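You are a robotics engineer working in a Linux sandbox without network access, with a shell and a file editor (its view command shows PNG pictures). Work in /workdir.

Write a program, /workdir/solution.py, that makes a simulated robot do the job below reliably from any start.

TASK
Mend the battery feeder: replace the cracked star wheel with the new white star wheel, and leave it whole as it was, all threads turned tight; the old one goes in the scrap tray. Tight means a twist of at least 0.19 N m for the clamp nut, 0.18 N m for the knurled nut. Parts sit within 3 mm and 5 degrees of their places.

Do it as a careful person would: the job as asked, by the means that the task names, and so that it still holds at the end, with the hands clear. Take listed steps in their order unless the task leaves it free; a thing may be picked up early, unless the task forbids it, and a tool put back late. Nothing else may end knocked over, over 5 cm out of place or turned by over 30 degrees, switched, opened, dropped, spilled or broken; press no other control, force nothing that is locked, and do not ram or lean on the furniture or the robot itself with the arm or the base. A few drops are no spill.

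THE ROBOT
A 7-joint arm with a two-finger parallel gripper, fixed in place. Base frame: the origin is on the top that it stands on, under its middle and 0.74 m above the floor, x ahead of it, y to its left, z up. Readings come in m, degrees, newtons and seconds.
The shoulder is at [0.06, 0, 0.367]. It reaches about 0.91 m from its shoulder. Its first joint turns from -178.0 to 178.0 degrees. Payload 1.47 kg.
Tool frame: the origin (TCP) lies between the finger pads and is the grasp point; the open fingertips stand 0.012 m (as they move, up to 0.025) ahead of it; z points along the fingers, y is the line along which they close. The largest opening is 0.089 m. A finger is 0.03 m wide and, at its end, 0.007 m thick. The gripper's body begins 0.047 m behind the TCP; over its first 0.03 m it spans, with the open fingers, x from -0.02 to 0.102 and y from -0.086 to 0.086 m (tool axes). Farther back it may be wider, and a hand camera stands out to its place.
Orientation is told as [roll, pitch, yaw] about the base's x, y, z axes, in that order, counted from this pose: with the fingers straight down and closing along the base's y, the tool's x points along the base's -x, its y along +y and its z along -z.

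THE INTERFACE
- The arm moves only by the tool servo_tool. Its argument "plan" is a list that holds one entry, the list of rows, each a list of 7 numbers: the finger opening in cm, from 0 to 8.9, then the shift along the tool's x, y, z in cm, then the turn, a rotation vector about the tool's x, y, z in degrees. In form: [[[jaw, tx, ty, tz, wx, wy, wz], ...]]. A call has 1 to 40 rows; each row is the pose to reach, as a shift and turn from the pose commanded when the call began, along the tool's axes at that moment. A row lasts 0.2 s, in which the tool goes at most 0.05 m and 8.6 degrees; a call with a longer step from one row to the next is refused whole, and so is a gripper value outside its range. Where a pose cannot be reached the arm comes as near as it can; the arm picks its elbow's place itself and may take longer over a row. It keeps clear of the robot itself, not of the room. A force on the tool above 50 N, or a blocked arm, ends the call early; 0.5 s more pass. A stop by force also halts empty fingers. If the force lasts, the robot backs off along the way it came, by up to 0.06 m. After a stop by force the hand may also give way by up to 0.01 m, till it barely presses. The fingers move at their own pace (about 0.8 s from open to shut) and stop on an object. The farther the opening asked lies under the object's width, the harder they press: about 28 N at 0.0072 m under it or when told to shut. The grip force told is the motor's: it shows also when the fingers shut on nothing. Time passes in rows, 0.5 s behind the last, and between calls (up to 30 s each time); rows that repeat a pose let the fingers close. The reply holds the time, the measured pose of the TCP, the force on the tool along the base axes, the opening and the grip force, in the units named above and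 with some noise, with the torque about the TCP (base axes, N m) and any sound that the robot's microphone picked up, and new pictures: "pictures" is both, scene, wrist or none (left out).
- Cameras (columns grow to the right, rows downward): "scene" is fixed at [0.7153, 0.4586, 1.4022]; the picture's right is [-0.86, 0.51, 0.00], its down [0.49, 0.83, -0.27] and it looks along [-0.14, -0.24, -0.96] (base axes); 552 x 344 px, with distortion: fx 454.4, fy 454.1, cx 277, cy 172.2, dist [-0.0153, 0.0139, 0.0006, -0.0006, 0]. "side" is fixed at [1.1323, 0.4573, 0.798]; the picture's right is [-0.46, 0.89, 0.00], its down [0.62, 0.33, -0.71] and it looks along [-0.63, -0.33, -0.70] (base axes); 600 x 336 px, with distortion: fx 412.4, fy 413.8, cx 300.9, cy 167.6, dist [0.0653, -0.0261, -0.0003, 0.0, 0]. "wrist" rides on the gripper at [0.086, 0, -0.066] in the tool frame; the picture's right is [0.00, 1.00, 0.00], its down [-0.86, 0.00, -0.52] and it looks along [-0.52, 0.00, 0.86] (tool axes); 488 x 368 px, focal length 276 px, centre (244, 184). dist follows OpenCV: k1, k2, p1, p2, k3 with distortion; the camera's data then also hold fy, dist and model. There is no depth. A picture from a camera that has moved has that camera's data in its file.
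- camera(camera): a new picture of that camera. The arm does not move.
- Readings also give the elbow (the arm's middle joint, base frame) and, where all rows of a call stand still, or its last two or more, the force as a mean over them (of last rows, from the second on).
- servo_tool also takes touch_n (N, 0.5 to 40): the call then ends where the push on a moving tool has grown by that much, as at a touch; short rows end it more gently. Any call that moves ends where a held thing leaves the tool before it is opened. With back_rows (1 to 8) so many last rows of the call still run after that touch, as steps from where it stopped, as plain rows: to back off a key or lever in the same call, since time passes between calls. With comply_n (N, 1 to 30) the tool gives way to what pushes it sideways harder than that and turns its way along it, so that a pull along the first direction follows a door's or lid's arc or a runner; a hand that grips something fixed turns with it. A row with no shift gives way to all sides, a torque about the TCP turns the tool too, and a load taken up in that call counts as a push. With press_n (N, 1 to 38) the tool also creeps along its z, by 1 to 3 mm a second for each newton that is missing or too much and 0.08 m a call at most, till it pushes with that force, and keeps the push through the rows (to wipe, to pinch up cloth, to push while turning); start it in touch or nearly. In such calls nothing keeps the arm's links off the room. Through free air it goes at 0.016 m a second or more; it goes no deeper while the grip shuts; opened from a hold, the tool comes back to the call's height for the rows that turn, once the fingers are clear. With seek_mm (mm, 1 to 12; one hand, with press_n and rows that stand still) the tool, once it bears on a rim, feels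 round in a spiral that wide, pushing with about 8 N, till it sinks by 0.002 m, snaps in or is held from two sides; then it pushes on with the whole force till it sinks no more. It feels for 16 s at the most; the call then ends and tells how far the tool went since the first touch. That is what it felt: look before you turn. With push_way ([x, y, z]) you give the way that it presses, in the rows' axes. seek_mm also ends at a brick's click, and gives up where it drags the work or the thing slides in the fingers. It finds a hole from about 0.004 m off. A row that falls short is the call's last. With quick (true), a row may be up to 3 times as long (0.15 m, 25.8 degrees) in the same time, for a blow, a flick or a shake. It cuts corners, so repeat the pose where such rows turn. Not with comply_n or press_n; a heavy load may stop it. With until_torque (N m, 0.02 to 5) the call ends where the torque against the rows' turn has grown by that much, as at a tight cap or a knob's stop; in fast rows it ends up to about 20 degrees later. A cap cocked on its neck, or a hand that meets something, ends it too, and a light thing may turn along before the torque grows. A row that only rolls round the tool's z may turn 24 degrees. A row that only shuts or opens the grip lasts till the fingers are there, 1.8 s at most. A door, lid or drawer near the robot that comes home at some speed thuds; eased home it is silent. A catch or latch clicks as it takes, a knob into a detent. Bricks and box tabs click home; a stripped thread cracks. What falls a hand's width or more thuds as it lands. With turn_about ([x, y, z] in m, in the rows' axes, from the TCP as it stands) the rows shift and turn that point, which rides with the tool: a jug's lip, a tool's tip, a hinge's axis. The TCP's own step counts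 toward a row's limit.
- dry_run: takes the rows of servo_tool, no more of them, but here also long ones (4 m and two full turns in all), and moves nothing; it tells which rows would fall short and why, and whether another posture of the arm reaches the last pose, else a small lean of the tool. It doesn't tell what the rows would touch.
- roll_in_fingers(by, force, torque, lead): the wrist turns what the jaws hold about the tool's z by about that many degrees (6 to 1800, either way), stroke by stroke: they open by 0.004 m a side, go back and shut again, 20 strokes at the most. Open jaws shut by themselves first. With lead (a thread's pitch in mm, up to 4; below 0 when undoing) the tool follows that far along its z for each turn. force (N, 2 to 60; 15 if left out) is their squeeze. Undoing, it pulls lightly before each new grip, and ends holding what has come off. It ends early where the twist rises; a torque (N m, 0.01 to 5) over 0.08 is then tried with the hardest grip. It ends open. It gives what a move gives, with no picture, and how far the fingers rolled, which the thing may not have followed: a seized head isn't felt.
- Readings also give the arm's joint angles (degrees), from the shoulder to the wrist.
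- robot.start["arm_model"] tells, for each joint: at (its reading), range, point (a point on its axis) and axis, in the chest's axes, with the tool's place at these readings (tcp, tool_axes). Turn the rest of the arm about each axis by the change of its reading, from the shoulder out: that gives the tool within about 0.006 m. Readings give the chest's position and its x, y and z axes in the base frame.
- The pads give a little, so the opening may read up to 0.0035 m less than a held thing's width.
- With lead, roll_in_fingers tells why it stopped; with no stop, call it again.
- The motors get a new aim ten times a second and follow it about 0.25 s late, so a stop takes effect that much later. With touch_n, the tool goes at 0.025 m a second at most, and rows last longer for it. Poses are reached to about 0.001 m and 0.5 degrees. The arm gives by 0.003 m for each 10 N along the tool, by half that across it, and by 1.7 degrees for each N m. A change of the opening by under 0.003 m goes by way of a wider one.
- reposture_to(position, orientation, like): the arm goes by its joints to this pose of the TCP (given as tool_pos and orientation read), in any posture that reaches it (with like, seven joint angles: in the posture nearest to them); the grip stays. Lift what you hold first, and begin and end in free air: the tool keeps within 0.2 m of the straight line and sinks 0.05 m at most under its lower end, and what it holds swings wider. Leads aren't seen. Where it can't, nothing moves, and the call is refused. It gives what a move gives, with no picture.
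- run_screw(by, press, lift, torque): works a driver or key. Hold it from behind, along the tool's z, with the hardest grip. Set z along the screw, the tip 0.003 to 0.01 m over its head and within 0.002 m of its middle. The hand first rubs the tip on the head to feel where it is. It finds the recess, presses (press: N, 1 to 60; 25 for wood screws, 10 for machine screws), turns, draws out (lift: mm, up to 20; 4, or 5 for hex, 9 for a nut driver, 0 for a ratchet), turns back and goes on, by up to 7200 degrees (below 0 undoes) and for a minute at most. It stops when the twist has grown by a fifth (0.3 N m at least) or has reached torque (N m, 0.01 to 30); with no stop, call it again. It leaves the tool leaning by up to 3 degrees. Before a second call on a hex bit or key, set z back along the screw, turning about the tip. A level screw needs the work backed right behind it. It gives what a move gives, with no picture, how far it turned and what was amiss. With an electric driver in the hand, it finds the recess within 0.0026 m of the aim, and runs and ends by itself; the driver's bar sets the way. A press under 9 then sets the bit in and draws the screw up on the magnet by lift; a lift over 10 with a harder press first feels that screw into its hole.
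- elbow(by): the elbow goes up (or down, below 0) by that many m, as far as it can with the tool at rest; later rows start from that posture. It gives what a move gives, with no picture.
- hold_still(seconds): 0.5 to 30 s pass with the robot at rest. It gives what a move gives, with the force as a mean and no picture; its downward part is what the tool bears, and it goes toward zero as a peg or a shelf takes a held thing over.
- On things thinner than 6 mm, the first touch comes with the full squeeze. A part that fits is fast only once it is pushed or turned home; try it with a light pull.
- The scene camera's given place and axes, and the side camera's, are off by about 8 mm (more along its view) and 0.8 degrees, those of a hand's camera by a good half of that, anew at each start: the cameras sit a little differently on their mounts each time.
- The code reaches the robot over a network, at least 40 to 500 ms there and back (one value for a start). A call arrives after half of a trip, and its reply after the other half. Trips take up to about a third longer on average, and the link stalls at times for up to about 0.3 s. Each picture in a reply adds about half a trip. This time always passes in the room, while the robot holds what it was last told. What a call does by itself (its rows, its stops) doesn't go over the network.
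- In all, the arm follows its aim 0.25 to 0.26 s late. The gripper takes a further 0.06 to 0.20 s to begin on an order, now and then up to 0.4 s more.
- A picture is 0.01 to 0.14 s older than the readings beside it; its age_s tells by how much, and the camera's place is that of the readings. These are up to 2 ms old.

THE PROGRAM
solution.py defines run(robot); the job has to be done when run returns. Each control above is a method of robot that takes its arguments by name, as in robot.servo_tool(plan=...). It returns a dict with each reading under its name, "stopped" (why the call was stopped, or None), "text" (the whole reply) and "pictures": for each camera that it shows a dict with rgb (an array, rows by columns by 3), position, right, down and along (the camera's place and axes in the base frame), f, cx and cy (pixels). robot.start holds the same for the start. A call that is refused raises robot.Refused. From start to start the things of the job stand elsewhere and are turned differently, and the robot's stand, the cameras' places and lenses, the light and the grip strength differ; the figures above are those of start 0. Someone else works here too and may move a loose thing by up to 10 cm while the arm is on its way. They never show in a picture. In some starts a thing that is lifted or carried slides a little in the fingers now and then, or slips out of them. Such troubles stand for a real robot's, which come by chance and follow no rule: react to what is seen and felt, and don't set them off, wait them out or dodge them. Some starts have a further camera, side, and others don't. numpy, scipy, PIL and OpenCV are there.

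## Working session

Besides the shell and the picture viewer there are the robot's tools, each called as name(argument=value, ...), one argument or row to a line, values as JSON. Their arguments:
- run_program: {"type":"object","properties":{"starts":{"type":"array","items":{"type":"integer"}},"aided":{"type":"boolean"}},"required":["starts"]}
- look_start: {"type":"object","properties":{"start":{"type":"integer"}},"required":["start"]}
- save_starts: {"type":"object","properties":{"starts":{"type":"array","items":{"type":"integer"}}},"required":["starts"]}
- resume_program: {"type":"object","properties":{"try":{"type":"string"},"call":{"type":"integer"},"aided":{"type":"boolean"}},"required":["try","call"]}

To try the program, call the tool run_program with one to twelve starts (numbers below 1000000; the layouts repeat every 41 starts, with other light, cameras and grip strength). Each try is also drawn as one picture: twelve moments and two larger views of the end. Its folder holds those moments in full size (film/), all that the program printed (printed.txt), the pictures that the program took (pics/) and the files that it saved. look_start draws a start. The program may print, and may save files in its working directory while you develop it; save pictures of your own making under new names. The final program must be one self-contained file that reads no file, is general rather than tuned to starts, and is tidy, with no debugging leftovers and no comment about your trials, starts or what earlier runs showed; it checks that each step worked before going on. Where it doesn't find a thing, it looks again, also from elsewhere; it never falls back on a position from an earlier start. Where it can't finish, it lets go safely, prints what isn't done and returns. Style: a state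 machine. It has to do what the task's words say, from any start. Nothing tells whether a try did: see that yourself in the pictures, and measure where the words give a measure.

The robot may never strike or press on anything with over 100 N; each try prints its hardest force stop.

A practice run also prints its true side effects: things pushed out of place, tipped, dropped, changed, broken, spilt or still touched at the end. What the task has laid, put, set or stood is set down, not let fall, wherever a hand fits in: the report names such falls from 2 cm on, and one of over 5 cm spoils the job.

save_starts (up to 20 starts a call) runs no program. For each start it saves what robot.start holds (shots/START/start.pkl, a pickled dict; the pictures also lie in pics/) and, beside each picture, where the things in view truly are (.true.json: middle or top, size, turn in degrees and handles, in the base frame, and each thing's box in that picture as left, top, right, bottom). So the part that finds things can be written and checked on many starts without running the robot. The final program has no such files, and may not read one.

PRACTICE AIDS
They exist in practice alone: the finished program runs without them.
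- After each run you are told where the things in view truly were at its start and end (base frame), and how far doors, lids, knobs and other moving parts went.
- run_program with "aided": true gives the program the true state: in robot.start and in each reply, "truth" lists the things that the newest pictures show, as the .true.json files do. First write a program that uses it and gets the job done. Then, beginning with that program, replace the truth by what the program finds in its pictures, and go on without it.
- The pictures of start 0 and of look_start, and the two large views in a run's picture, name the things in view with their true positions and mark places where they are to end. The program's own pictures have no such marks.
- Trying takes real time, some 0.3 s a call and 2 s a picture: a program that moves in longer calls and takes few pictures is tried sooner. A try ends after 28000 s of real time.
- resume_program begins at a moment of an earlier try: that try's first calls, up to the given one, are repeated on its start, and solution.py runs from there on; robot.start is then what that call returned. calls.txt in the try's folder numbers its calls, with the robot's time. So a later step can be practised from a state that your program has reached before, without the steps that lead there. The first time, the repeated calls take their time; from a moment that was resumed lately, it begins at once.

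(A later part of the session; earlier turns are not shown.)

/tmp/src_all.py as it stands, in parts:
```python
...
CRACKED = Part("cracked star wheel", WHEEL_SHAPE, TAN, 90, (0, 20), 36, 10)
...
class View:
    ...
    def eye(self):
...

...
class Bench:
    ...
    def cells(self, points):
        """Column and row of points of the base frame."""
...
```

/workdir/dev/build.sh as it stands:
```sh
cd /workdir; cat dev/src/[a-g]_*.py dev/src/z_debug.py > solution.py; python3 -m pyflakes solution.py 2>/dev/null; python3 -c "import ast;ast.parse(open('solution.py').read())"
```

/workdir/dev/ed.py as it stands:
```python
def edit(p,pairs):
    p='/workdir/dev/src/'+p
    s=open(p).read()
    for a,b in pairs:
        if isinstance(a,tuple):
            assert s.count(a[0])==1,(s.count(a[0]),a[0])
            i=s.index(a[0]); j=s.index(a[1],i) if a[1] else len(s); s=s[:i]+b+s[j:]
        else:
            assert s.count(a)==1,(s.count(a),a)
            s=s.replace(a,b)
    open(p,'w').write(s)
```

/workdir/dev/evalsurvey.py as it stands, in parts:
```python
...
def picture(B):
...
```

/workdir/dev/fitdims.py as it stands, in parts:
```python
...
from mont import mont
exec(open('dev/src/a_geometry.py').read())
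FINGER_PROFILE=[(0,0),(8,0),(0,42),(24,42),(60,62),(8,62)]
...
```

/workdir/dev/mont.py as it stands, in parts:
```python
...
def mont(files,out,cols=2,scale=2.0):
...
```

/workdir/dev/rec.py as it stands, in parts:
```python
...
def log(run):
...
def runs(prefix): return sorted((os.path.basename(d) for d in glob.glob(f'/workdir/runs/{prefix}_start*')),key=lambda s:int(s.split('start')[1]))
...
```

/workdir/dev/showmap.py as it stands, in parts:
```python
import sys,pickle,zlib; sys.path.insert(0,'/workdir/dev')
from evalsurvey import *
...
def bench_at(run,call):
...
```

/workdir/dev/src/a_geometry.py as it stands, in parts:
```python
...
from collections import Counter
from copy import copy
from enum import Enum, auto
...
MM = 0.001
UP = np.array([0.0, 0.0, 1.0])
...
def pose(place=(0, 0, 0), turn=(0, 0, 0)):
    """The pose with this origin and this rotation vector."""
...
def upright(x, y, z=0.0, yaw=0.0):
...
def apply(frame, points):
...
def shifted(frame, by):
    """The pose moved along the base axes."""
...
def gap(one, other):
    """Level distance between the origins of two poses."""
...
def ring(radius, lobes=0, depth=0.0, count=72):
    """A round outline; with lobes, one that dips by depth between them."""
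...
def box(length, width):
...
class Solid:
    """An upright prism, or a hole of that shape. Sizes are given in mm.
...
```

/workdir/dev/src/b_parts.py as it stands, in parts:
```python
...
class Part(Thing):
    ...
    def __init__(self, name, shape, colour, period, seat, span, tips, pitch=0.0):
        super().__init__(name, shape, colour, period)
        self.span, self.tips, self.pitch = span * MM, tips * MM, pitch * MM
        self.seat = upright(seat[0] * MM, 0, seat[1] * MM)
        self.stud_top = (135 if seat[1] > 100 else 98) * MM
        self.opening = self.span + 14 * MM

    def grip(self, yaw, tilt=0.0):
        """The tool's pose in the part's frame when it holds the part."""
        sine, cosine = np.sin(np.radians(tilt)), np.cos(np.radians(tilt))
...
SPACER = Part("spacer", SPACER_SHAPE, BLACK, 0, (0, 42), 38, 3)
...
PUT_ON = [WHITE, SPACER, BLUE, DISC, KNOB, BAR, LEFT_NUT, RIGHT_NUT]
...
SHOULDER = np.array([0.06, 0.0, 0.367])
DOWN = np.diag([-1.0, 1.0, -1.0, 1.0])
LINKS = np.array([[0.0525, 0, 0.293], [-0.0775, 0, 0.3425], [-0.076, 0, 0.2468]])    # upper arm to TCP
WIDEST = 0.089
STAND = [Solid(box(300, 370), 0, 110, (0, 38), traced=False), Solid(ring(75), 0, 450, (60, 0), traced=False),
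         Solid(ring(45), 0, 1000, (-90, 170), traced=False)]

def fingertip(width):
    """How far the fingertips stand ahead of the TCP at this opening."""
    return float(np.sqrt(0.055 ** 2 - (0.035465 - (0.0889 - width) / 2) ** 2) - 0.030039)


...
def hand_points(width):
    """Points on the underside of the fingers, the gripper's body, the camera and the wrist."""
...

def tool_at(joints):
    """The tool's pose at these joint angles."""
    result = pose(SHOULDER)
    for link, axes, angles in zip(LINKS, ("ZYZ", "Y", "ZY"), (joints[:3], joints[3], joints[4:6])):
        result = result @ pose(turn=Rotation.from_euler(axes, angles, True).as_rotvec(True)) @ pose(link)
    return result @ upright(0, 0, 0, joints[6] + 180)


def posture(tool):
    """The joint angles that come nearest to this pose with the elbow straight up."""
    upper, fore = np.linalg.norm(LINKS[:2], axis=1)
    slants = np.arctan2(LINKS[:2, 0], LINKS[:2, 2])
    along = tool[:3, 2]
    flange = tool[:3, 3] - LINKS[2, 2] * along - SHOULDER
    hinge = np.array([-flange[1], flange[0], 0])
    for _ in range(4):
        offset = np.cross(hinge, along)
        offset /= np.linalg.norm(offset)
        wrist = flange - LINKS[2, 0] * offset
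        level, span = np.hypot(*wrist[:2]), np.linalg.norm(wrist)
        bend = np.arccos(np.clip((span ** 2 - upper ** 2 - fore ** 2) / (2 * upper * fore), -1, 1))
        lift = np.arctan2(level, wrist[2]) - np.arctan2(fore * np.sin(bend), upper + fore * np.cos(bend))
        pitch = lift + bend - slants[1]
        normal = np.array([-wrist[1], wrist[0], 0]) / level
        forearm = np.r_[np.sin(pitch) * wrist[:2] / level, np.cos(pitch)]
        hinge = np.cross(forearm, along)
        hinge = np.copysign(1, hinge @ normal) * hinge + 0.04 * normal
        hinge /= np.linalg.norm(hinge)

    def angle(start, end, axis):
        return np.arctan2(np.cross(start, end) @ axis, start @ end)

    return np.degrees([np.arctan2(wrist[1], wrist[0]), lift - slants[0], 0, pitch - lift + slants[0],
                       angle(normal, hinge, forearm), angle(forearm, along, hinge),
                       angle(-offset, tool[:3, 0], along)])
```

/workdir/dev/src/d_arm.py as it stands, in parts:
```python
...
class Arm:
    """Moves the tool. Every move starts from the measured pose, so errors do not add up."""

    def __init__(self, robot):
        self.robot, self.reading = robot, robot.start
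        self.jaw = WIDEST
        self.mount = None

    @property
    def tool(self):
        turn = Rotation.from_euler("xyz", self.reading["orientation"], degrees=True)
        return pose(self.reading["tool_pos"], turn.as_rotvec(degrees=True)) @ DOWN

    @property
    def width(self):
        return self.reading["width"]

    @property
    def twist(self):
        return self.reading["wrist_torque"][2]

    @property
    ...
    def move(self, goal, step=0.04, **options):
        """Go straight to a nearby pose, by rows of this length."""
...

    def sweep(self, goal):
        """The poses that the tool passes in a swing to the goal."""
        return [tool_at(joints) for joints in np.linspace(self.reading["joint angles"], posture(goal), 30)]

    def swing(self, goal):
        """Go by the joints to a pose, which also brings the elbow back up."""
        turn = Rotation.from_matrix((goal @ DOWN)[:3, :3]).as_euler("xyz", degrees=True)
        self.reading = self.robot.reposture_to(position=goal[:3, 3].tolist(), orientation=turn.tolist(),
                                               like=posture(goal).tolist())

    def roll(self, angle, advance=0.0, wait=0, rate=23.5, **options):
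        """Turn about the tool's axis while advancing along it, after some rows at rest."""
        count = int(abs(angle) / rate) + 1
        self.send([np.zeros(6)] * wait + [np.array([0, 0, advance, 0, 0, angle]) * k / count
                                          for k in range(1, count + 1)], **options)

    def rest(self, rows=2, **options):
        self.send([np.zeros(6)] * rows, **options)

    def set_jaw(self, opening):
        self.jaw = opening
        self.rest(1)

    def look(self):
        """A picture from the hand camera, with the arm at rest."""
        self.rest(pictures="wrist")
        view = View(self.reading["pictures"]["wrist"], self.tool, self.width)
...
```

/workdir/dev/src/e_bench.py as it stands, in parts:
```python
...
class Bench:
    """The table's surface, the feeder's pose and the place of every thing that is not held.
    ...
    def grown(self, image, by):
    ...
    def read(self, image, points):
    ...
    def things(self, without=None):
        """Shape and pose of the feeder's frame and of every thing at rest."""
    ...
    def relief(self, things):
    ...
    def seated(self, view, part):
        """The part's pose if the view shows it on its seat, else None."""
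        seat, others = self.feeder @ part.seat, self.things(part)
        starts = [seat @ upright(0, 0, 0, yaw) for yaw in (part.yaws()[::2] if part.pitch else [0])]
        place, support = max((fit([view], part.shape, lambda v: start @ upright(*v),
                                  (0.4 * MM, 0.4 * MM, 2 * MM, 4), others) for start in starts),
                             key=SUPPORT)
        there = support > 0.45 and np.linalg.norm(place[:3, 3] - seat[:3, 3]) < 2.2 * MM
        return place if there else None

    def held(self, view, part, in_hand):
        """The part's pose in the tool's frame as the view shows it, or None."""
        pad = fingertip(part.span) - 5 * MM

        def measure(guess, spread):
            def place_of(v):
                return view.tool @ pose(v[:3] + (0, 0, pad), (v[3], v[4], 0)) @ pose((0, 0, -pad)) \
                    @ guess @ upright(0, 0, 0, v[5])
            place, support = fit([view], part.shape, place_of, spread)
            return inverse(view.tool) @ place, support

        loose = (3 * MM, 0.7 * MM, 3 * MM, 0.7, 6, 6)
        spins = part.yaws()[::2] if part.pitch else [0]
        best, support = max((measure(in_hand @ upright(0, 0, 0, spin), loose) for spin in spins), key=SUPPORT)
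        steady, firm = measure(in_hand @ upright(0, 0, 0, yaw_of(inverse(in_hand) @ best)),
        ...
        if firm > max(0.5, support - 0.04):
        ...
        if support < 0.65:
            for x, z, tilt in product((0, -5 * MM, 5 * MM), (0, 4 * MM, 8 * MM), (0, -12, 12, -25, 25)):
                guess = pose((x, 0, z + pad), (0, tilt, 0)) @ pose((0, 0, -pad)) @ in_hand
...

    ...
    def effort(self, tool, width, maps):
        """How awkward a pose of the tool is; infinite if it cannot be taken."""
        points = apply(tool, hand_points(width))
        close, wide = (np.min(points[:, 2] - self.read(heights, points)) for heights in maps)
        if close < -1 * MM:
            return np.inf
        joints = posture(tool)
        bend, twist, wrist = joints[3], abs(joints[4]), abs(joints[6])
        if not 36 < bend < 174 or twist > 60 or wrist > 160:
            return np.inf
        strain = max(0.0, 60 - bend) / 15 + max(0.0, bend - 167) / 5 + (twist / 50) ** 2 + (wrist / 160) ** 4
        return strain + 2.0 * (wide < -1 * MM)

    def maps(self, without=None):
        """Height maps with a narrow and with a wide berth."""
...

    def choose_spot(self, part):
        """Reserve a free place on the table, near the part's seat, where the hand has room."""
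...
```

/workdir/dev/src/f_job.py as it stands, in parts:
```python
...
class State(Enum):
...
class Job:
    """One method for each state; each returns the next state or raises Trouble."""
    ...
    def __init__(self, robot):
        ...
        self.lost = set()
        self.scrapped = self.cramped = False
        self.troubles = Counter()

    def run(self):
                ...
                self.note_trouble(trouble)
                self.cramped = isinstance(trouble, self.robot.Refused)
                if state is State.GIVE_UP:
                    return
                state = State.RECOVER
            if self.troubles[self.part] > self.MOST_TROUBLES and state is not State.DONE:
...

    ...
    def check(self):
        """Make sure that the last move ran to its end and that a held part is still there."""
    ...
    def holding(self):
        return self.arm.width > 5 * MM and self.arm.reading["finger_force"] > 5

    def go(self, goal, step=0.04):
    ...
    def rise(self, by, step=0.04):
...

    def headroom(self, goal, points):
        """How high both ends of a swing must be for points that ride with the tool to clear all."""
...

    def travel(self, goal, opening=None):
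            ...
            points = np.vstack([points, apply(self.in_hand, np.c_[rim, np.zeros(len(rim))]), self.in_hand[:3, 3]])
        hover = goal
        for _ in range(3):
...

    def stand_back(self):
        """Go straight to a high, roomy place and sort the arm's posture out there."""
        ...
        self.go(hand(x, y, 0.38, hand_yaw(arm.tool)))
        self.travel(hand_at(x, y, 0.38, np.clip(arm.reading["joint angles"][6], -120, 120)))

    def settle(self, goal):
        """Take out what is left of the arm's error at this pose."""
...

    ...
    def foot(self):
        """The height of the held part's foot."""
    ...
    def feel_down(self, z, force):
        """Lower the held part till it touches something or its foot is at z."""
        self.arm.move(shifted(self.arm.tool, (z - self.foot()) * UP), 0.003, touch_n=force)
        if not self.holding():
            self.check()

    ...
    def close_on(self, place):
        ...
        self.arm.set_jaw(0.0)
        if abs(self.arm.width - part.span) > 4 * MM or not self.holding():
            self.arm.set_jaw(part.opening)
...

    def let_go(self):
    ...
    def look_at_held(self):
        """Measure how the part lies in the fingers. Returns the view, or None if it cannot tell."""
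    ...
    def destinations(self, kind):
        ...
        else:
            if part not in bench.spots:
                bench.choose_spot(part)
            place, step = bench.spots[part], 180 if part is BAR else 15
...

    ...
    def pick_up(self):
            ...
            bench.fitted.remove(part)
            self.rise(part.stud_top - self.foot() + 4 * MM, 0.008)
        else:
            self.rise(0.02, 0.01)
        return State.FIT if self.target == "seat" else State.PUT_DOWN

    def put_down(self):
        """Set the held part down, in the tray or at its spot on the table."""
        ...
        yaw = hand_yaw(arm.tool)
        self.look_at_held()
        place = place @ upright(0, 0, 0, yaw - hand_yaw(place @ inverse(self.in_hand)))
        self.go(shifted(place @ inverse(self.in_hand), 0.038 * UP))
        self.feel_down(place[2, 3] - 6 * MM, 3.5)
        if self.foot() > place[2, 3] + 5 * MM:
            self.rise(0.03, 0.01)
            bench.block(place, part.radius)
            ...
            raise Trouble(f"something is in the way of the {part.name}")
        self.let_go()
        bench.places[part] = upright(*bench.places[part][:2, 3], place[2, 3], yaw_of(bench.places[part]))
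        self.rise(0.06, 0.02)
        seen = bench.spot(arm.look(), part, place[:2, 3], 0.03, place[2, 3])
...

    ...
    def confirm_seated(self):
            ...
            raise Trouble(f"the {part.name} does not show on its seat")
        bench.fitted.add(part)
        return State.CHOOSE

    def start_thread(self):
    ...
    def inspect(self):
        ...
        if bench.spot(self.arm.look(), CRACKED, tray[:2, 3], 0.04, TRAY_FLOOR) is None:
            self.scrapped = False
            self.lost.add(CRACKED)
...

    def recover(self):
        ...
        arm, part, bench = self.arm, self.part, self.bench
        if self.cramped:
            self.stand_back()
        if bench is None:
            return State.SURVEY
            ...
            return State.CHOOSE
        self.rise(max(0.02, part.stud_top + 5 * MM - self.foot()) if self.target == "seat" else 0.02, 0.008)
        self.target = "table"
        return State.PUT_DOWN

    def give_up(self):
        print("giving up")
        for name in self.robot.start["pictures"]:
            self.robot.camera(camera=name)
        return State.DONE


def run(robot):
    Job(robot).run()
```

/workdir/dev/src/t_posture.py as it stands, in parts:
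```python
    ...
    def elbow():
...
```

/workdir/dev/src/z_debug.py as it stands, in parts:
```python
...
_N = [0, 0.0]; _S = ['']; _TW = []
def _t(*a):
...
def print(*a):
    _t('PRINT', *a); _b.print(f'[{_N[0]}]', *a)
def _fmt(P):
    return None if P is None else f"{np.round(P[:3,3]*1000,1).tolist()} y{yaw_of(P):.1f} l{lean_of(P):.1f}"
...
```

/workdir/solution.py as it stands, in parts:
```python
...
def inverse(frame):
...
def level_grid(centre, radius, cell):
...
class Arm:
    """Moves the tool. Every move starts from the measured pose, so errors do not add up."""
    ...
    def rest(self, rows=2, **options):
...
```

```bash
cd /workdir && cat > /tmp/e.py <<'EOF'
import sys; sys.path.insert(0,'/workdir/dev')
from ed import edit
edit('b_parts.py',[
(('STAND = [Solid','\n\ndef fingertip'),'''FOREARM = np.array([(x, y, z) for radius, z in ((25, 55), (45, 40), (60, 0), (60, -50), (60, -100), (60, -150))
                    for x, y in ring(radius, count=16)]) * MM                          # from the wrist joint
STAND = [Solid(box(300, 370), 0, 110, (0, 38)), Solid(ring(55), 0, 450, (60, 0)),
         Solid(ring(45), 0, 1000, (-90, 170))]
'''),
(('def tool_at','def posture'),'''def arm_frames(joints):
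    """The poses of the forearm's end and of the tool at these joint angles."""
    frames = [pose(SHOULDER)]
    for link, axes, angles in zip(LINKS, ("ZYZ", "Y", "ZY"), (joints[:3], joints[3], joints[4:6])):
        turn = Rotation.from_euler(axes, angles, degrees=True).as_rotvec(degrees=True)
        frames.append(frames[-1] @ pose(turn=turn) @ pose(link))
    return frames[2], frames[3] @ upright(0, 0, 0, joints[6] + 180)


''')])
edit('d_arm.py',[
(('    def sweep','    def roll'),'''    def sweep(self, goal):
        """The poses of forearm and tool in the course of a swing to the goal."""
        return [arm_frames(joints) for joints in np.linspace(self.joints, posture(goal), 30)]

    def swing(self, goal, like=None, halvings=2):
        """Go by the joints to a pose, which also brings the elbow back up; if refused, go in stages."""
        like = posture(goal) if like is None else like
        turn = Rotation.from_matrix((goal @ DOWN)[:3, :3]).as_euler("xyz", degrees=True)
        try:
            self.reading = self.robot.reposture_to(position=goal[:3, 3].tolist(), orientation=turn.tolist(),
                                                   like=like.tolist())
        except self.robot.Refused:
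            if not halvings:
                raise
            halfway = (self.joints + like) / 2
            self.swing(arm_frames(halfway)[1], halfway, halvings - 1)
            if not self.stopped:
                self.swing(goal, like, halvings - 1)

    def raise_elbow(self):
        """Bring the elbow back up if rolling the tool has swung it aside."""
        if abs(self.joints[2]) > 35:
            with suppress(self.robot.Refused):
                self.reading = self.robot.elbow(by=0.2)

'''),
('''    @property
    def width''','''    @property
    def joints(self):
        return np.array(self.reading["joint angles"])

    @property
    def width''')])
edit('a_geometry.py',[('from copy import copy','from contextlib import suppress\nfrom copy import copy')])
edit('e_bench.py',[
('''        points = apply(tool, hand_points(width))
        close, wide = (np.min(points[:, 2] - self.read(heights, points)) for heights in maps)
        if close < -1 * MM:
            return np.inf
''','''        def clearances(points):
            return np.array([np.min(points[:, 2] - self.read(heights, points)) for heights in maps])

        close, wide = clearances(apply(tool, hand_points(width)))
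        if close < -1 * MM:
            return np.inf
'''),
('''twist > 60 or wrist > 160:
            return np.inf
''','''twist > 60 or wrist > 160:
            return np.inf
        if clearances(apply(arm_frames(joints)[0], FOREARM)).min() < 5 * MM:
            return np.inf
'''),
('''        there = support > 0.45 and np.linalg.norm(place[:3, 3] - seat[:3, 3]) < 2.2 * MM
''','''        there = support > 0.45 and gap(place, seat) < 2.2 * MM and -3.5 * MM < place[2, 3] - seat[2, 3] < 2.5 * MM
'''),
('(0, -12, 12, -25, 25))','(0, -12, 12, -24, 24, -36, 36))'),
])
edit('f_job.py',[
('self.scrapped = self.cramped = False','self.scrapped = False'),
('''                self.cramped = isinstance(trouble, self.robot.Refused)
''',''),
('''        if self.cramped:
            self.stand_back()
''',''),
(('    def stand_back','    def settle'),''),
('''        return self.arm.width > 5 * MM and self.arm.reading["finger_force"] > 5
''','''        return abs(self.arm.width - self.part.span) < 5 * MM and self.arm.reading["finger_force"] > 5
'''),
('if abs(self.arm.width - part.span) > 4 * MM or not self.holding():','if not self.holding():'),
(('    def headroom','        hover = goal'),'''    def ease(self, by):
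        """Shift the tool slowly, and stop if it catches on something."""
        self.arm.move(shifted(self.arm.tool, by), 0.005, touch_n=14)
        self.check()

    def load(self):
        """Points on the underside of the held part, in the tool's frame."""
        if self.in_hand is None:
            return np.zeros((0, 3))
        return apply(self.in_hand, self.part.hull)

    def headroom(self, goal, points):
        """How high both ends of a swing must be for the arm and for points on the tool to clear all."""
        path = self.arm.sweep(goal)
        levels = np.linspace(path[0][1][2, 3], path[-1][1][2, 3], len(path))
        riders = np.array([np.vstack([apply(forearm, FOREARM), apply(tool, points)]) - level * UP
                           for (forearm, tool), level in zip(path, levels)])
        ceiling = self.bench.ceiling(riders) if self.bench else Bench.LEAFLET_TOP + 0.02
        return float(np.max(ceiling - riders[..., 2]))

    def travel(self, goal, opening=None):
        """Go up, across and down to a pose, clear of all that stands on the table."""
        arm = self.arm
        arm.raise_elbow()
        points = np.vstack([hand_points(max(arm.width, opening or 0)), self.load()])
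'''),
('''            self.rise(part.stud_top - self.foot() + 4 * MM, 0.008)
        else:
            self.rise(0.02, 0.01)
''','''            self.ease((part.stud_top - self.foot() + 4 * MM) * UP)
        else:
            bench.spots[part] = place
            self.ease(0.025 * UP)
            self.draw_out()
'''),
('''    def put_down(self):''','''    def draw_out(self):
        """Draw the held part out from under the robot's mounting plate, if it reaches under it."""
        corners = STAND[0].outline
        offsets = apply(self.arm.tool, self.load())[:, :2] - corners.mean(0)
        beyond = np.abs(offsets) - np.ptp(corners, axis=0) / 2
        if beyond.max(1).min() < 3 * MM:
            axis = beyond.mean(0).argmax()
            self.ease(np.eye(3)[axis] * np.copysign(6 * MM - beyond[:, axis].min(), offsets[:, axis].mean()))

    def put_down(self):'''),
('''        self.look_at_held()
        place = place @''','''        measured = self.look_at_held() is not None
        place = place @'''),
('''        if self.foot() > place[2, 3] + 5 * MM:
''','''        if not measured:
            self.feel_down(place[2, 3] - 6 * MM, 7)
        elif self.foot() > place[2, 3] + 5 * MM:
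'''),
('''        self.let_go()
        bench.places[part] = upright(''','''        self.let_go()
        bench.spots.pop(part, None)
        bench.places[part] = upright('''),
('''        bench.fitted.add(part)
        return State.CHOOSE''','''        bench.fitted.add(part)
        bench.spots.pop(part, None)
        return State.CHOOSE'''),
('''            if part not in bench.spots:
''','''            if not bench.has_spot(part):
'''),
('''        self.rise(max(0.02, part.stud_top + 5 * MM - self.foot()) if self.target == "seat" else 0.02, 0.008)
''','''        on_stud = gap(arm.tool @ self.in_hand, bench.feeder @ part.seat) < 0.01
        self.ease(max(0.01, on_stud * (part.stud_top + 5 * MM - self.foot())) * UP)
'''),
])
s=open('/workdir/dev/src/f_job.py').read().replace('arm.reading["joint angles"][6]','arm.joints[6]'); open('/workdir/dev/src/f_job.py','w').write(s)
edit('e_bench.py',[('''    def choose_spot(self, part):''','''    def has_spot(self, part):
        """Whether a place is reserved for the part and nothing has come to stand on it."""
        return part in self.spots and not self.read(self.relief(self.things(part)),
                                                    apply(self.spots[part], part.hull)).any()

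    def choose_spot(self, part):''')])
edit('b_parts.py',[('''        self.opening = self.span + 14 * MM
''','''        self.opening = self.span + 14 * MM
        self.hull = np.array([(*point, z) for solid in shape if not solid.hole
                              for point in solid.points[::3] for z in (solid.foot, solid.top)])
''')])
EOF
python3 /tmp/e.py; sed -i 's/tool_at(\([a-z]*\))/arm_frames(\1)[1]/' dev/posture.py; cat > /tmp/t.py <<'EOF'
import sys; sys.path.insert(0,'/workdir/dev')
from showmap import *
L=rec.log('018_start12'); B,s=bench_at('018_start12',207); maps=B.maps(SPACER)
for i in (205,206,207):
    P=apply(arm_frames(np.array(L[i][2]['joint angles']))[0],FOREARM); print(i,[round(1000*np.min(P[:,2]-B.read(h,P))) for h in maps])
for run in rec.runs('018'):
    L=rec.log(run); B,s=bench_at(run,30); H=B.grown(B.fixtures,0.009); o=[]
    for i,(n,kw,r) in enumerate(L):
        if 'joint angles' in r:
            P=apply(arm_frames(np.array(r['joint angles']))[0],FOREARM); o.append((round(1000*np.min(P[:,2]-B.read(H,P))),i))
    print(run,min(o),end='; ')
EOF
python3 /tmp/t.py
```

```text
205 [14, 14]
206 [9, 9]
207 [-2, -2]
018_start2 (168, 214); 018_start6 (151, 226); 018_start7 (185, 227); 018_start10 (62, 49); 018_start12 (-2, 207); 018_start13 (115, 239); 018_start15 (4, 231); 018_start16 (152, 226); 018_start17 (119, 206); 018_start19 (168, 236); 018_start24 (-15, 250); 018_start38 (153, 240); 
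```

```bash
cd /workdir && cat > /tmp/t.py <<'EOF'
import sys; sys.path.insert(0,'/workdir/dev')
from showmap import *
ims=[]
for run,call in (('018_start15',231),('018_start12',207),('018_start12',241)):
    L=rec.log(run); B,s=bench_at(run,call); im=picture(B)
    P=apply(arm_frames(np.array(L[call][2]['joint angles']))[0],FOREARM); print(P[:,2].min(),L[call][2]['joint angles'])
    for c in B.cells(P): im[len(im)-1-(c[1]-70),c[0]]=(255,0,255)
    lf=[t for n,kw,r in L for t in r.get('truth',[]) if t['name']=='leaflet'][0]
    cv2.polylines(im,[np.array([(c[0],len(im)-1-(c[1]-70)) for c in B.cells(apply(upright(*lf['centre'][:2],0,lf['yaw']),np.c_[box(.42,.193),np.zeros(4)]))])],True,(0,0,0),1)
    ims.append(im[20:,40:-40].repeat(2,0).repeat(2,1))
mont(ims,'v/m.png',3,0.9)
EOF
python3 /tmp/t.py
```

```text
0.3338190705552061 [27.8, -20.6, 0.3, 172.5, 0.6, 28.0, -41.4]
0.2411340846965634 [8.4, 55.0, -1.6, 80.7, 1.3, 42.0, 21.8]
0.21096472844015132 [14.2, 68.0, 0.1, 61.3, 0.2, 18.9, -0.8]
```

View /workdir/v/m.png

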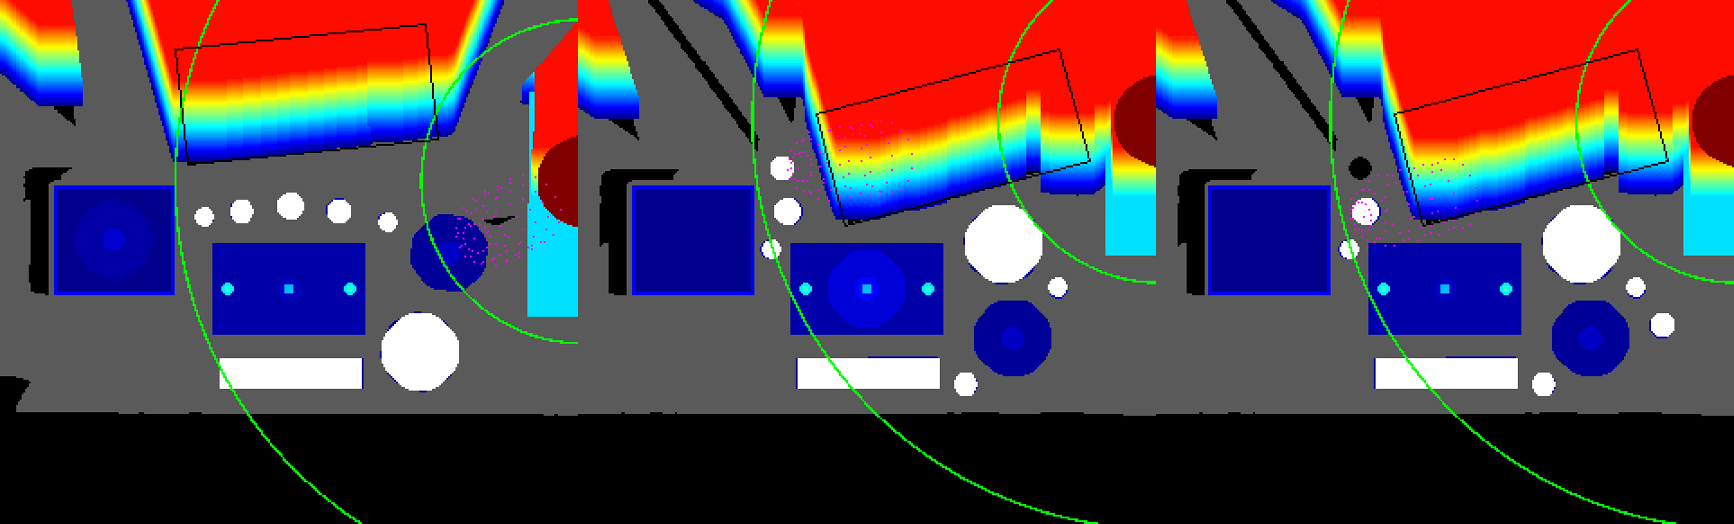

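```bash
cd /workdir && cat > /tmp/e.py <<'EOF'
import sys; sys.path.insert(0,'/workdir/dev')
from ed import edit
edit('b_parts.py',[
('((25, 55), (45, 40), (60, 0), (60, -50), (60, -100), (60, -150))','((30, 65), (55, 45), (72, 0), (72, -50), (72, -100), (72, -150))'),
('Solid(ring(55), 0, 450','Solid(ring(55), 0, 280')])
edit('f_job.py',[(('    def give_up','\n\ndef run(robot)'),'''    def give_up(self):
        """Set down whatever is held, clear the hand and tell what is left to do."""
        arm, bench = self.arm, self.bench
        if self.in_hand is not None and self.holding():
            self.target = "table"
            with suppress(Trouble, self.robot.Refused):
                self.put_down()
        with suppress(Trouble, self.robot.Refused):
            if self.in_hand is not None:
                if self.holding():
                    self.feel_down(-6 * MM, 4)
                self.let_go()
            self.ease(0.06 * UP)
            self.rise(max(0.0, 0.25 - arm.tool[2, 3]))
        left = [] if self.scrapped else ["the cracked star wheel is not in the scrap tray"]
        left += [f"the {part.name} is not in place" for part in PUT_ON if bench and part not in bench.fitted]
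        print(f"Not done: {'; '.join(left) or 'the last check'}.")
        return State.DONE
'''),
('''                if state is State.GIVE_UP:
                    return
''','')])
s=open('/workdir/dev/src/z_debug.py').read()
s+='''

_give_up = Job.give_up
def _gu(self):
    for name in self.robot.start['pictures']: self.robot.camera(camera=name)
    return _give_up(self)
Job.give_up = _gu

def _restore(job, d):
    import zlib
    T = _THINGS
    B = Bench.__new__(Bench); B.feeder = d['feeder']; B.table_tint = d['tint']; B.local = level_grid((0, 0), B.HALF * B.CELL, B.CELL)
    B.places = {T[n]: p for n, p in d['places'].items()}; B.spots = {T[n]: p for n, p in d['spots'].items()}; B.fitted = {T[n] for n in d['fitted']}
    B.table, B.fixtures = _pickle.loads(zlib.decompress(d['maps']))
    job.bench = B; job.part = T.get(d['part']); job.target = d['target']; job.in_hand = d['in_hand']; job.stud = d['stud']
    job.lost = {T[n] for n in d['lost']}; job.scrapped = d['scrapped']; job.arm.mount = d['mount']; job.arm.jaw = d['jaw']
    return State[d['state'].upper()]
'''
open('/workdir/dev/src/z_debug.py','w').write(s)
EOF
python3 /tmp/e.py; cat > dev/src/x_drop.py <<'EOF'


# ---- practice: let a part fall in mid-carry
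_travel = Job.travel; _swing = Arm.swing; _D = dict(n=0, job=None, rng=None, end=False)
_PLAN = DROP_PLAN
class _End(Exception): pass
def _tr(self, goal, opening=None):
    if _D['rng'] is None:
        seed = int(abs(self.robot.start['tool_pos'][0] * 1e4 + self.robot.start['tool_pos'][1] * 1e6)); _D['rng'] = np.random.default_rng(seed + DROP_SEED)
        key = tuple(np.round(self.robot.start['tool_pos'], 3).tolist())
        _D['part'], _D['target'] = _PLAN.get(key, _PLAN.get(None))
    _D['job'] = self if self.in_hand is not None and self.part.name == _D['part'] and self.target in _D['target'] and _D['n'] < DROP_MOST else None
    return _travel(self, goal, opening)
def _sw(self, goal, like=None, halvings=2):
    job = _D['job']
    if job is None: return _swing(self, goal, like, halvings)
    _D['job'] = None; _D['n'] += 1
    a, b = self.tool[:3, 3], goal[:3, 3]; n = np.linalg.norm(b - a)
    near = _D['rng'].uniform(0.015, 0.13)
    at = min(n, near) if job.target != 'seat' else max(0, n - near)
    way = inverse(self.tool)[:3, :3] @ (b - a) / n
    k = int(at / 0.02)
    rows = [[0, *(100 * way * at * (i + 1) / (k + 1)), 0, 0, 0] for i in range(k + 1)]
    rows += [[100 * job.part.opening, *(100 * way * (at + 0.02 * i)), 0, 0, 0] for i in range(3)]
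    rows += [rows[-1]] * 5
    self.reading = self.robot.servo_tool(plan=[np.array(rows, float).tolist()]); self.rest(10)
    _t('DROPPED', job.part.name, 'at', _fmt(inverse(job.bench.feeder) @ self.tool))
    for name in self.robot.start['pictures']: r = self.robot.camera(camera=name)
Job.travel = _tr; Arm.swing = _sw
_search = Job.search
def _se(self):
    try: r = _search(self)
    except Trouble:
        if DROP_STOP: return State.DONE
        raise
    return State.DONE if DROP_STOP and _D['n'] >= DROP_MOST else r
Job.search = _se
EOF
cat > dev/mkdrop.py <<'EOF'
# usage: mkdrop.py most stop seed start:part:target ...
import sys,pickle,os,numpy as np
N={'rn':'right knurled nut','ln':'left knurled nut','bar':'guard bar','knob':'clamp nut','disc':'clamp disc','blue':'blue star wheel','sp':'spacer','cr':'cracked star wheel','wh':'white star wheel'}
plan={}
for a in sys.argv[4:]:
    s,p,t=a.split(':')
    key=None if s=='*' else tuple(np.round(pickle.load(open(f'/workdir/shots/{s}/start.pkl','rb'))['tool_pos'],3).tolist())
    assert key not in plan,a
    plan[key]=(N[p],t)
os.system('sh /workdir/dev/build.sh')
open('/workdir/solution.py','a').write(f'\nDROP_PLAN={plan!r}\nDROP_MOST={sys.argv[1]}\nDROP_STOP={sys.argv[2]}\nDROP_SEED={sys.argv[3]}\n'+open('/workdir/dev/src/x_drop.py').read())
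EOF
python3 - <<'EOF'
import pickle
for s in range(14): print(s,pickle.load(open(f'/workdir/shots/{s}/start.pkl','rb'))['tool_pos'],end='; ')
EOF
```

```text
0 [0.2192, 0.3493, 0.3634]; 1 [0.3907, -0.0258, 0.355]; 2 [0.3678, 0.1343, 0.3567]; 3 [0.4447, -0.1289, 0.3746]; 4 [-0.0964, 0.4593, 0.3513]; 5 [-0.0351, -0.4793, 0.4039]; 6 [0.1515, 0.4637, 0.4166]; 7 [0.3892, -0.0239, 0.4288]; 8 [0.0034, 0.3632, 0.339]; 9 [0.4626, 0.2669, 0.3225]; 10 [0.4046, 0.0737, 0.353]; 11 [0.3825, 0.174, 0.4067]; 12 [0.274, 0.3362, 0.3306]; 13 [0.2678, 0.3248, 0.3437]; 
```

```bash
cd /workdir && python3 - <<'EOF'
s=open('dev/src/x_drop.py').read()
s=s.replace("self.part.name == _D['part'] and","_D['part'] in (self.part.name, 'all') and")
s=s.replace('''def _se(self):
''','''def _se(self):
    if _D.get('part') == 'all' and _D['n']:
        for thing in self.lost: self.bench.places.pop(thing, None)
        self.lost.clear(); self.troubles.clear()
        return State.DONE if self.part is CRACKED else State.CHOOSE
''')
s=s.replace('''r = self.robot.camera(camera=name)
''','''r = self.robot.camera(camera=name)
    print('dropped', job.part.name)
''')
open('dev/src/x_drop.py','w').write(s)
s=open('dev/mkdrop.py').read().replace("N={","N={'all':'all',"); open('dev/mkdrop.py','w').write(s)
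s=open('dev/src/z_debug.py').read()
s=s.replace("    _t('PRINT', *a); _b.print(f'[{_N[0]}]', *a)","    _t('PRINT', *a)\n    if 'dropped' not in a[0] and ('left the fingers' not in a[0] or 'DROP_MOST' not in globals()): _b.print(f'[{_N[0]}]', a[0][:110])")
open('dev/src/z_debug.py','w').write(s)
EOF
python3 dev/mkdrop.py 99 1 0 '*:all:table tray'
```

```text
  File "/workdir/dev/mkdrop.py", line 11
    open('/workdir/solution.py','a').write(f'\nDROP_PLAN={'all':'all',plan!r}\nDROP_MOST={sys.argv[1]}\nDROP_STOP={sys.argv[2]}\nDROP_SEED={sys.argv[3]}\n'+open('/workdir/dev/src/x_drop.py').read())
                                                                                                                                                                                                     ^
SyntaxError: closing parenthesis ')' does not match opening parenthesis '{'
```

run_program(
  starts=[0,1,3,4,5,21],
  aided=true,
)

```text
start 0: the program ran to its end; ended at 1090 s after 495 calls; force stops 0; side effects: none; picture: runs/019_start0/film.png
truly, at the start (base frame, m): star wheel middle [0.256, 0.161, 0.011], turned 179.0 degrees; star wheel middle [0.5, 0.13, 0.069], turned 180.0 degrees; clamp disc middle [0.5, 0.13, 0.085], turned 180.0 degrees; guard bar middle [0.5, 0.13, 0.12], turned 180.0 degrees; knurled nut middle [0.602, 0.13, 0.134], turned -180.0 degrees; knurled nut middle [0.398, 0.13, 0.134], turned 180.0 degrees; cracked star wheel middle [0.5, 0.13, 0.031], turned 180.0 degrees; scrap tray top [0.79, 0.05, 0.004], turned -180.0 degrees
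truly, at the end (base frame, m): star wheel middle [0.5, 0.13, 0.031], turned 180.0 degrees; star wheel middle [0.5, 0.13, 0.069], turned 180.0 degrees; clamp disc middle [0.5, 0.13, 0.085], turned 178.0 degrees; guard bar middle [0.501, 0.13, 0.12], turned -180.0 degrees; knurled nut middle [0.602, 0.13, 0.134], turned 98.0 degrees; knurled nut middle [0.398, 0.13, 0.134], turned -91.0 degrees; cracked star wheel middle [0.792, 0.048, 0.015], turned 165.0 degrees; scrap tray top [0.79, 0.05, 0.004], turned -180.0 degrees; scrap tray middle [0.79, 0.05, 0.018], turned -180.0 degrees; leaflet middle [0.504, -0.194, 0.133], turned 168.0 degrees
[495] The feeder is mended and the cracked star wheel is in the scrap tray.

start 1: the program ran to its end; ended at 1031 s after 493 calls; force stops 0; side effects: none; picture: runs/019_start1/film.png
truly, at the start (base frame, m): star wheel middle [0.369, 0.071, 0.011], turned 177.0 degrees; star wheel middle [0.55, 0.23, 0.069], turned 180.0 degrees; clamp disc middle [0.55, 0.23, 0.085], turned 180.0 degrees; guard bar middle [0.55, 0.23, 0.12], turned 180.0 degrees; clamp nut middle [0.55, 0.23, 0.102], turned 180.0 degrees; knurled nut middle [0.652, 0.23, 0.134], turned 180.0 degrees; knurled nut middle [0.448, 0.23, 0.134], turned 180.0 degrees; cracked star wheel middle [0.55, 0.23, 0.031], turned 180.0 degrees; scrap tray top [0.84, 0.15, 0.004], turned 180.0 degrees; leaflet middle [0.656, -0.123, 0.133], turned -178.0 degrees
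truly, at the end (base frame, m): star wheel middle [0.55, 0.23, 0.031], turned 180.0 degrees; star wheel middle [0.55, 0.23, 0.069], turned 180.0 degrees; clamp disc middle [0.55, 0.229, 0.085], turned 178.0 degrees; guard bar middle [0.551, 0.23, 0.12], turned 180.0 degrees; knurled nut middle [0.652, 0.23, 0.134], turned 109.0 degrees; knurled nut middle [0.448, 0.23, 0.134], turned 83.0 degrees; cracked star wheel middle [0.841, 0.149, 0.015], turned -60.0 degrees; scrap tray top [0.84, 0.15, 0.004], turned 180.0 degrees; leaflet middle [0.656, -0.123, 0.133], turned -178.0 degrees; scrap tray middle [0.84, 0.15, 0.018], turned 180.0 degrees
[493] The feeder is mended and the cracked star wheel is in the scrap tray.

start 3: the program ran to its end; ended at 943 s after 487 calls; force stops 0; side effects: none; picture: runs/019_start3/film.png
truly, at the start (base frame, m): star wheel middle [0.246, -0.054, 0.011], turned -72.0 degrees; star wheel middle [0.516, -0.191, 0.069], turned 135.0 degrees; clamp disc middle [0.516, -0.191, 0.085], turned 135.0 degrees; guard bar middle [0.516, -0.191, 0.12], turned 135.0 degrees; knurled nut middle [0.588, -0.263, 0.134], turned 135.0 degrees; knurled nut middle [0.444, -0.119, 0.134], turned 135.0 degrees; cracked star wheel middle [0.516, -0.191, 0.031], turned 135.0 degrees; scrap tray top [0.665, -0.452, 0.004], turned 135.0 degrees; leaflet middle [0.308, -0.45, 0.133], turned 131.0 degrees
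truly, at the end (base frame, m): star wheel middle [0.516, -0.191, 0.031], turned -45.0 degrees; star wheel middle [0.516, -0.191, 0.069], turned 134.0 degrees; clamp disc middle [0.516, -0.19, 0.085], turned 132.0 degrees; guard bar middle [0.516, -0.191, 0.12], turned 135.0 degrees; knurled nut middle [0.588, -0.263, 0.134], turned 57.0 degrees; knurled nut middle [0.444, -0.119, 0.134], turned 90.0 degrees; cracked star wheel middle [0.666, -0.455, 0.015], turned 120.0 degrees; scrap tray top [0.665, -0.452, 0.004], turned 135.0 degrees; scrap tray middle [0.665, -0.452, 0.018], turned 135.0 degrees; leaflet middle [0.308, -0.45, 0.133], turned 131.0 degrees
[487] The feeder is mended and the cracked star wheel is in the scrap tray.

start 4: the program ran to its end; ended at 941 s after 498 calls; force stops 0; side effects: none; picture: runs/019_start4/film.png
truly, at the start (base frame, m): star wheel middle [0.22, 0.245, 0.011], turned 56.0 degrees; star wheel middle [0.261, 0.516, 0.069], turned -135.0 degrees; clamp disc middle [0.261, 0.516, 0.085], turned -135.0 degrees; guard bar middle [0.261, 0.516, 0.12], turned -135.0 degrees; knurled nut middle [0.334, 0.588, 0.134], turned -135.0 degrees; knurled nut middle [0.189, 0.444, 0.134], turned -135.0 degrees; cracked star wheel middle [0.261, 0.516, 0.031], turned -135.0 degrees; scrap tray top [0.523, 0.665, 0.004], turned -135.0 degrees
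truly, at the end (base frame, m): star wheel middle [0.262, 0.516, 0.031], turned 45.0 degrees; star wheel middle [0.262, 0.516, 0.069], turned -135.0 degrees; clamp disc middle [0.262, 0.516, 0.085], turned -139.0 degrees; guard bar middle [0.262, 0.516, 0.12], turned -135.0 degrees; clamp nut middle [0.261, 0.516, 0.102], turned -106.0 degrees; knurled nut middle [0.334, 0.588, 0.134], turned 156.0 degrees; knurled nut middle [0.189, 0.444, 0.134], turned 117.0 degrees; cracked star wheel middle [0.523, 0.664, 0.015], turned -15.0 degrees; scrap tray top [0.523, 0.665, 0.004], turned -135.0 degrees; leaflet middle [0.544, 0.288, 0.133], turned -136.0 degrees; scrap tray middle [0.523, 0.665, 0.018], turned -135.0 degrees
[498] The feeder is mended and the cracked star wheel is in the scrap tray.

start 5: the program ran to its end; ended at 1118 s after 485 calls; force stops 0; side effects: none; picture: runs/019_start5/film.png
truly, at the start (base frame, m): star wheel middle [0.618, -0.546, 0.011], turned -12.0 degrees; star wheel middle [0.332, -0.446, 0.069], turned -45.0 degrees; clamp disc middle [0.332, -0.446, 0.085], turned -45.0 degrees; guard bar middle [0.332, -0.446, 0.12], turned -45.0 degrees; knurled nut middle [0.26, -0.373, 0.134], turned -45.0 degrees; knurled nut middle [0.404, -0.518, 0.134], turned -45.0 degrees; cracked star wheel middle [0.332, -0.446, 0.031], turned -45.0 degrees; scrap tray top [0.184, -0.184, 0.004], turned -45.0 degrees
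truly, at the end (base frame, m): star wheel middle [0.332, -0.446, 0.031], turned -135.0 degrees; star wheel middle [0.332, -0.446, 0.069], turned -45.0 degrees; clamp disc middle [0.333, -0.446, 0.085], turned -45.0 degrees; guard bar middle [0.333, -0.446, 0.12], turned -45.0 degrees; knurled nut middle [0.26, -0.373, 0.134], turned -133.0 degrees; knurled nut middle [0.404, -0.518, 0.134], turned -162.0 degrees; cracked star wheel middle [0.19, -0.192, 0.015], turned -15.0 degrees; scrap tray top [0.184, -0.184, 0.004], turned -45.0 degrees; scrap tray middle [0.184, -0.184, 0.018], turned -45.0 degrees; leaflet middle [0.486, -0.161, 0.133], turned -41.0 degrees
[485] The feeder is mended and the cracked star wheel is in the scrap tray.

start 21: the program ran to its end; ended at 940 s after 493 calls; force stops 0; side effects: none; picture: runs/019_start21/film.png
truly, at the start (base frame, m): star wheel middle [0.274, 0.022, 0.011], turned -134.0 degrees; star wheel middle [0.55, 0.13, 0.069], turned 180.0 degrees; clamp disc middle [0.55, 0.13, 0.085], turned 180.0 degrees; guard bar middle [0.55, 0.13, 0.12], turned 180.0 degrees; clamp nut middle [0.55, 0.13, 0.102], turned 180.0 degrees; knurled nut middle [0.652, 0.13, 0.134], turned 180.0 degrees; knurled nut middle [0.448, 0.13, 0.134], turned 180.0 degrees; cracked star wheel middle [0.55, 0.13, 0.031], turned 180.0 degrees; scrap tray top [0.84, 0.05, 0.004], turned 180.0 degrees; leaflet middle [0.609, -0.156, 0.133], turned 179.0 degrees
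truly, at the end (base frame, m): star wheel middle [0.55, 0.13, 0.031], turned -90.0 degrees; star wheel middle [0.55, 0.13, 0.069], turned -180.0 degrees; clamp disc middle [0.55, 0.13, 0.085], turned -179.0 degrees; guard bar middle [0.551, 0.129, 0.12], turned 180.0 degrees; knurled nut middle [0.652, 0.13, 0.134], turned 78.0 degrees; knurled nut middle [0.448, 0.13, 0.134], turned 102.0 degrees; cracked star wheel middle [0.841, 0.049, 0.015], turned -75.0 degrees; scrap tray top [0.84, 0.05, 0.004], turned 180.0 degrees; leaflet middle [0.609, -0.156, 0.133], turned 179.0 degrees; scrap tray middle [0.84, 0.05, 0.018], turned 180.0 degrees
[493] The feeder is mended and the cracked star wheel is in the scrap tray.
```

```bash
cd /workdir && ls dev dev/src && cat dev/build.sh dev/mkdrop.py && wc -l dev/src/*
```

```text
dev:
base.py
build.sh
calls.py
ed.py
evalbench.py
evalcal.py
evalmap.py
evalplan.py
evalsurvey.py
evaltray.py
fit2.py
fit3.py
fit4.py
fitdims.py
geo.py
layouts.py
mkdrop.py
mont.py
posture.py
rec.py
showlog.py
showmap.py
src
traydata.py

dev/src:
a_geometry.py
b_parts.py
c_vision.py
d_arm.py
e_bench.py
f_job.py
t_posture.py
t_survey.py
x_drop.py
z_debug.py
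cd /workdir; cat dev/src/[a-g]_*.py dev/src/z_debug.py > solution.py; python3 -m pyflakes solution.py 2>/dev/null; python3 -c "import ast;ast.parse(open('solution.py').read())"
# usage: mkdrop.py most stop seed start:part:target ...
import sys,pickle,os,numpy as np
N={'all':'all','rn':'right knurled nut','ln':'left knurled nut','bar':'guard bar','knob':'clamp nut','disc':'clamp disc','blue':'blue star wheel','sp':'spacer','cr':'cracked star wheel','wh':'white star wheel'}
plan={}
for a in sys.argv[4:]:
    s,p,t=a.split(':')
    key=None if s=='*' else tuple(np.round(pickle.load(open(f'/workdir/shots/{s}/start.pkl','rb'))['tool_pos'],3).tolist())
    assert key not in plan,a
    plan[key]=(N[p],t)
os.system('sh /workdir/dev/build.sh')
open('/workdir/solution.py','a').write(f'\nDROP_PLAN={'all':'all',plan!r}\nDROP_MOST={sys.argv[1]}\nDROP_STOP={sys.argv[2]}\nDROP_SEED={sys.argv[3]}\n'+open('/workdir/dev/src/x_drop.py').read())
  167 dev/src/a_geometry.py
  191 dev/src/b_parts.py
  247 dev/src/c_vision.py
   94 dev/src/d_arm.py
  242 dev/src/e_bench.py
  611 dev/src/f_job.py
   31 dev/src/t_posture.py
   20 dev/src/t_survey.py
   42 dev/src/x_drop.py
   91 dev/src/z_debug.py
 1736 total
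```

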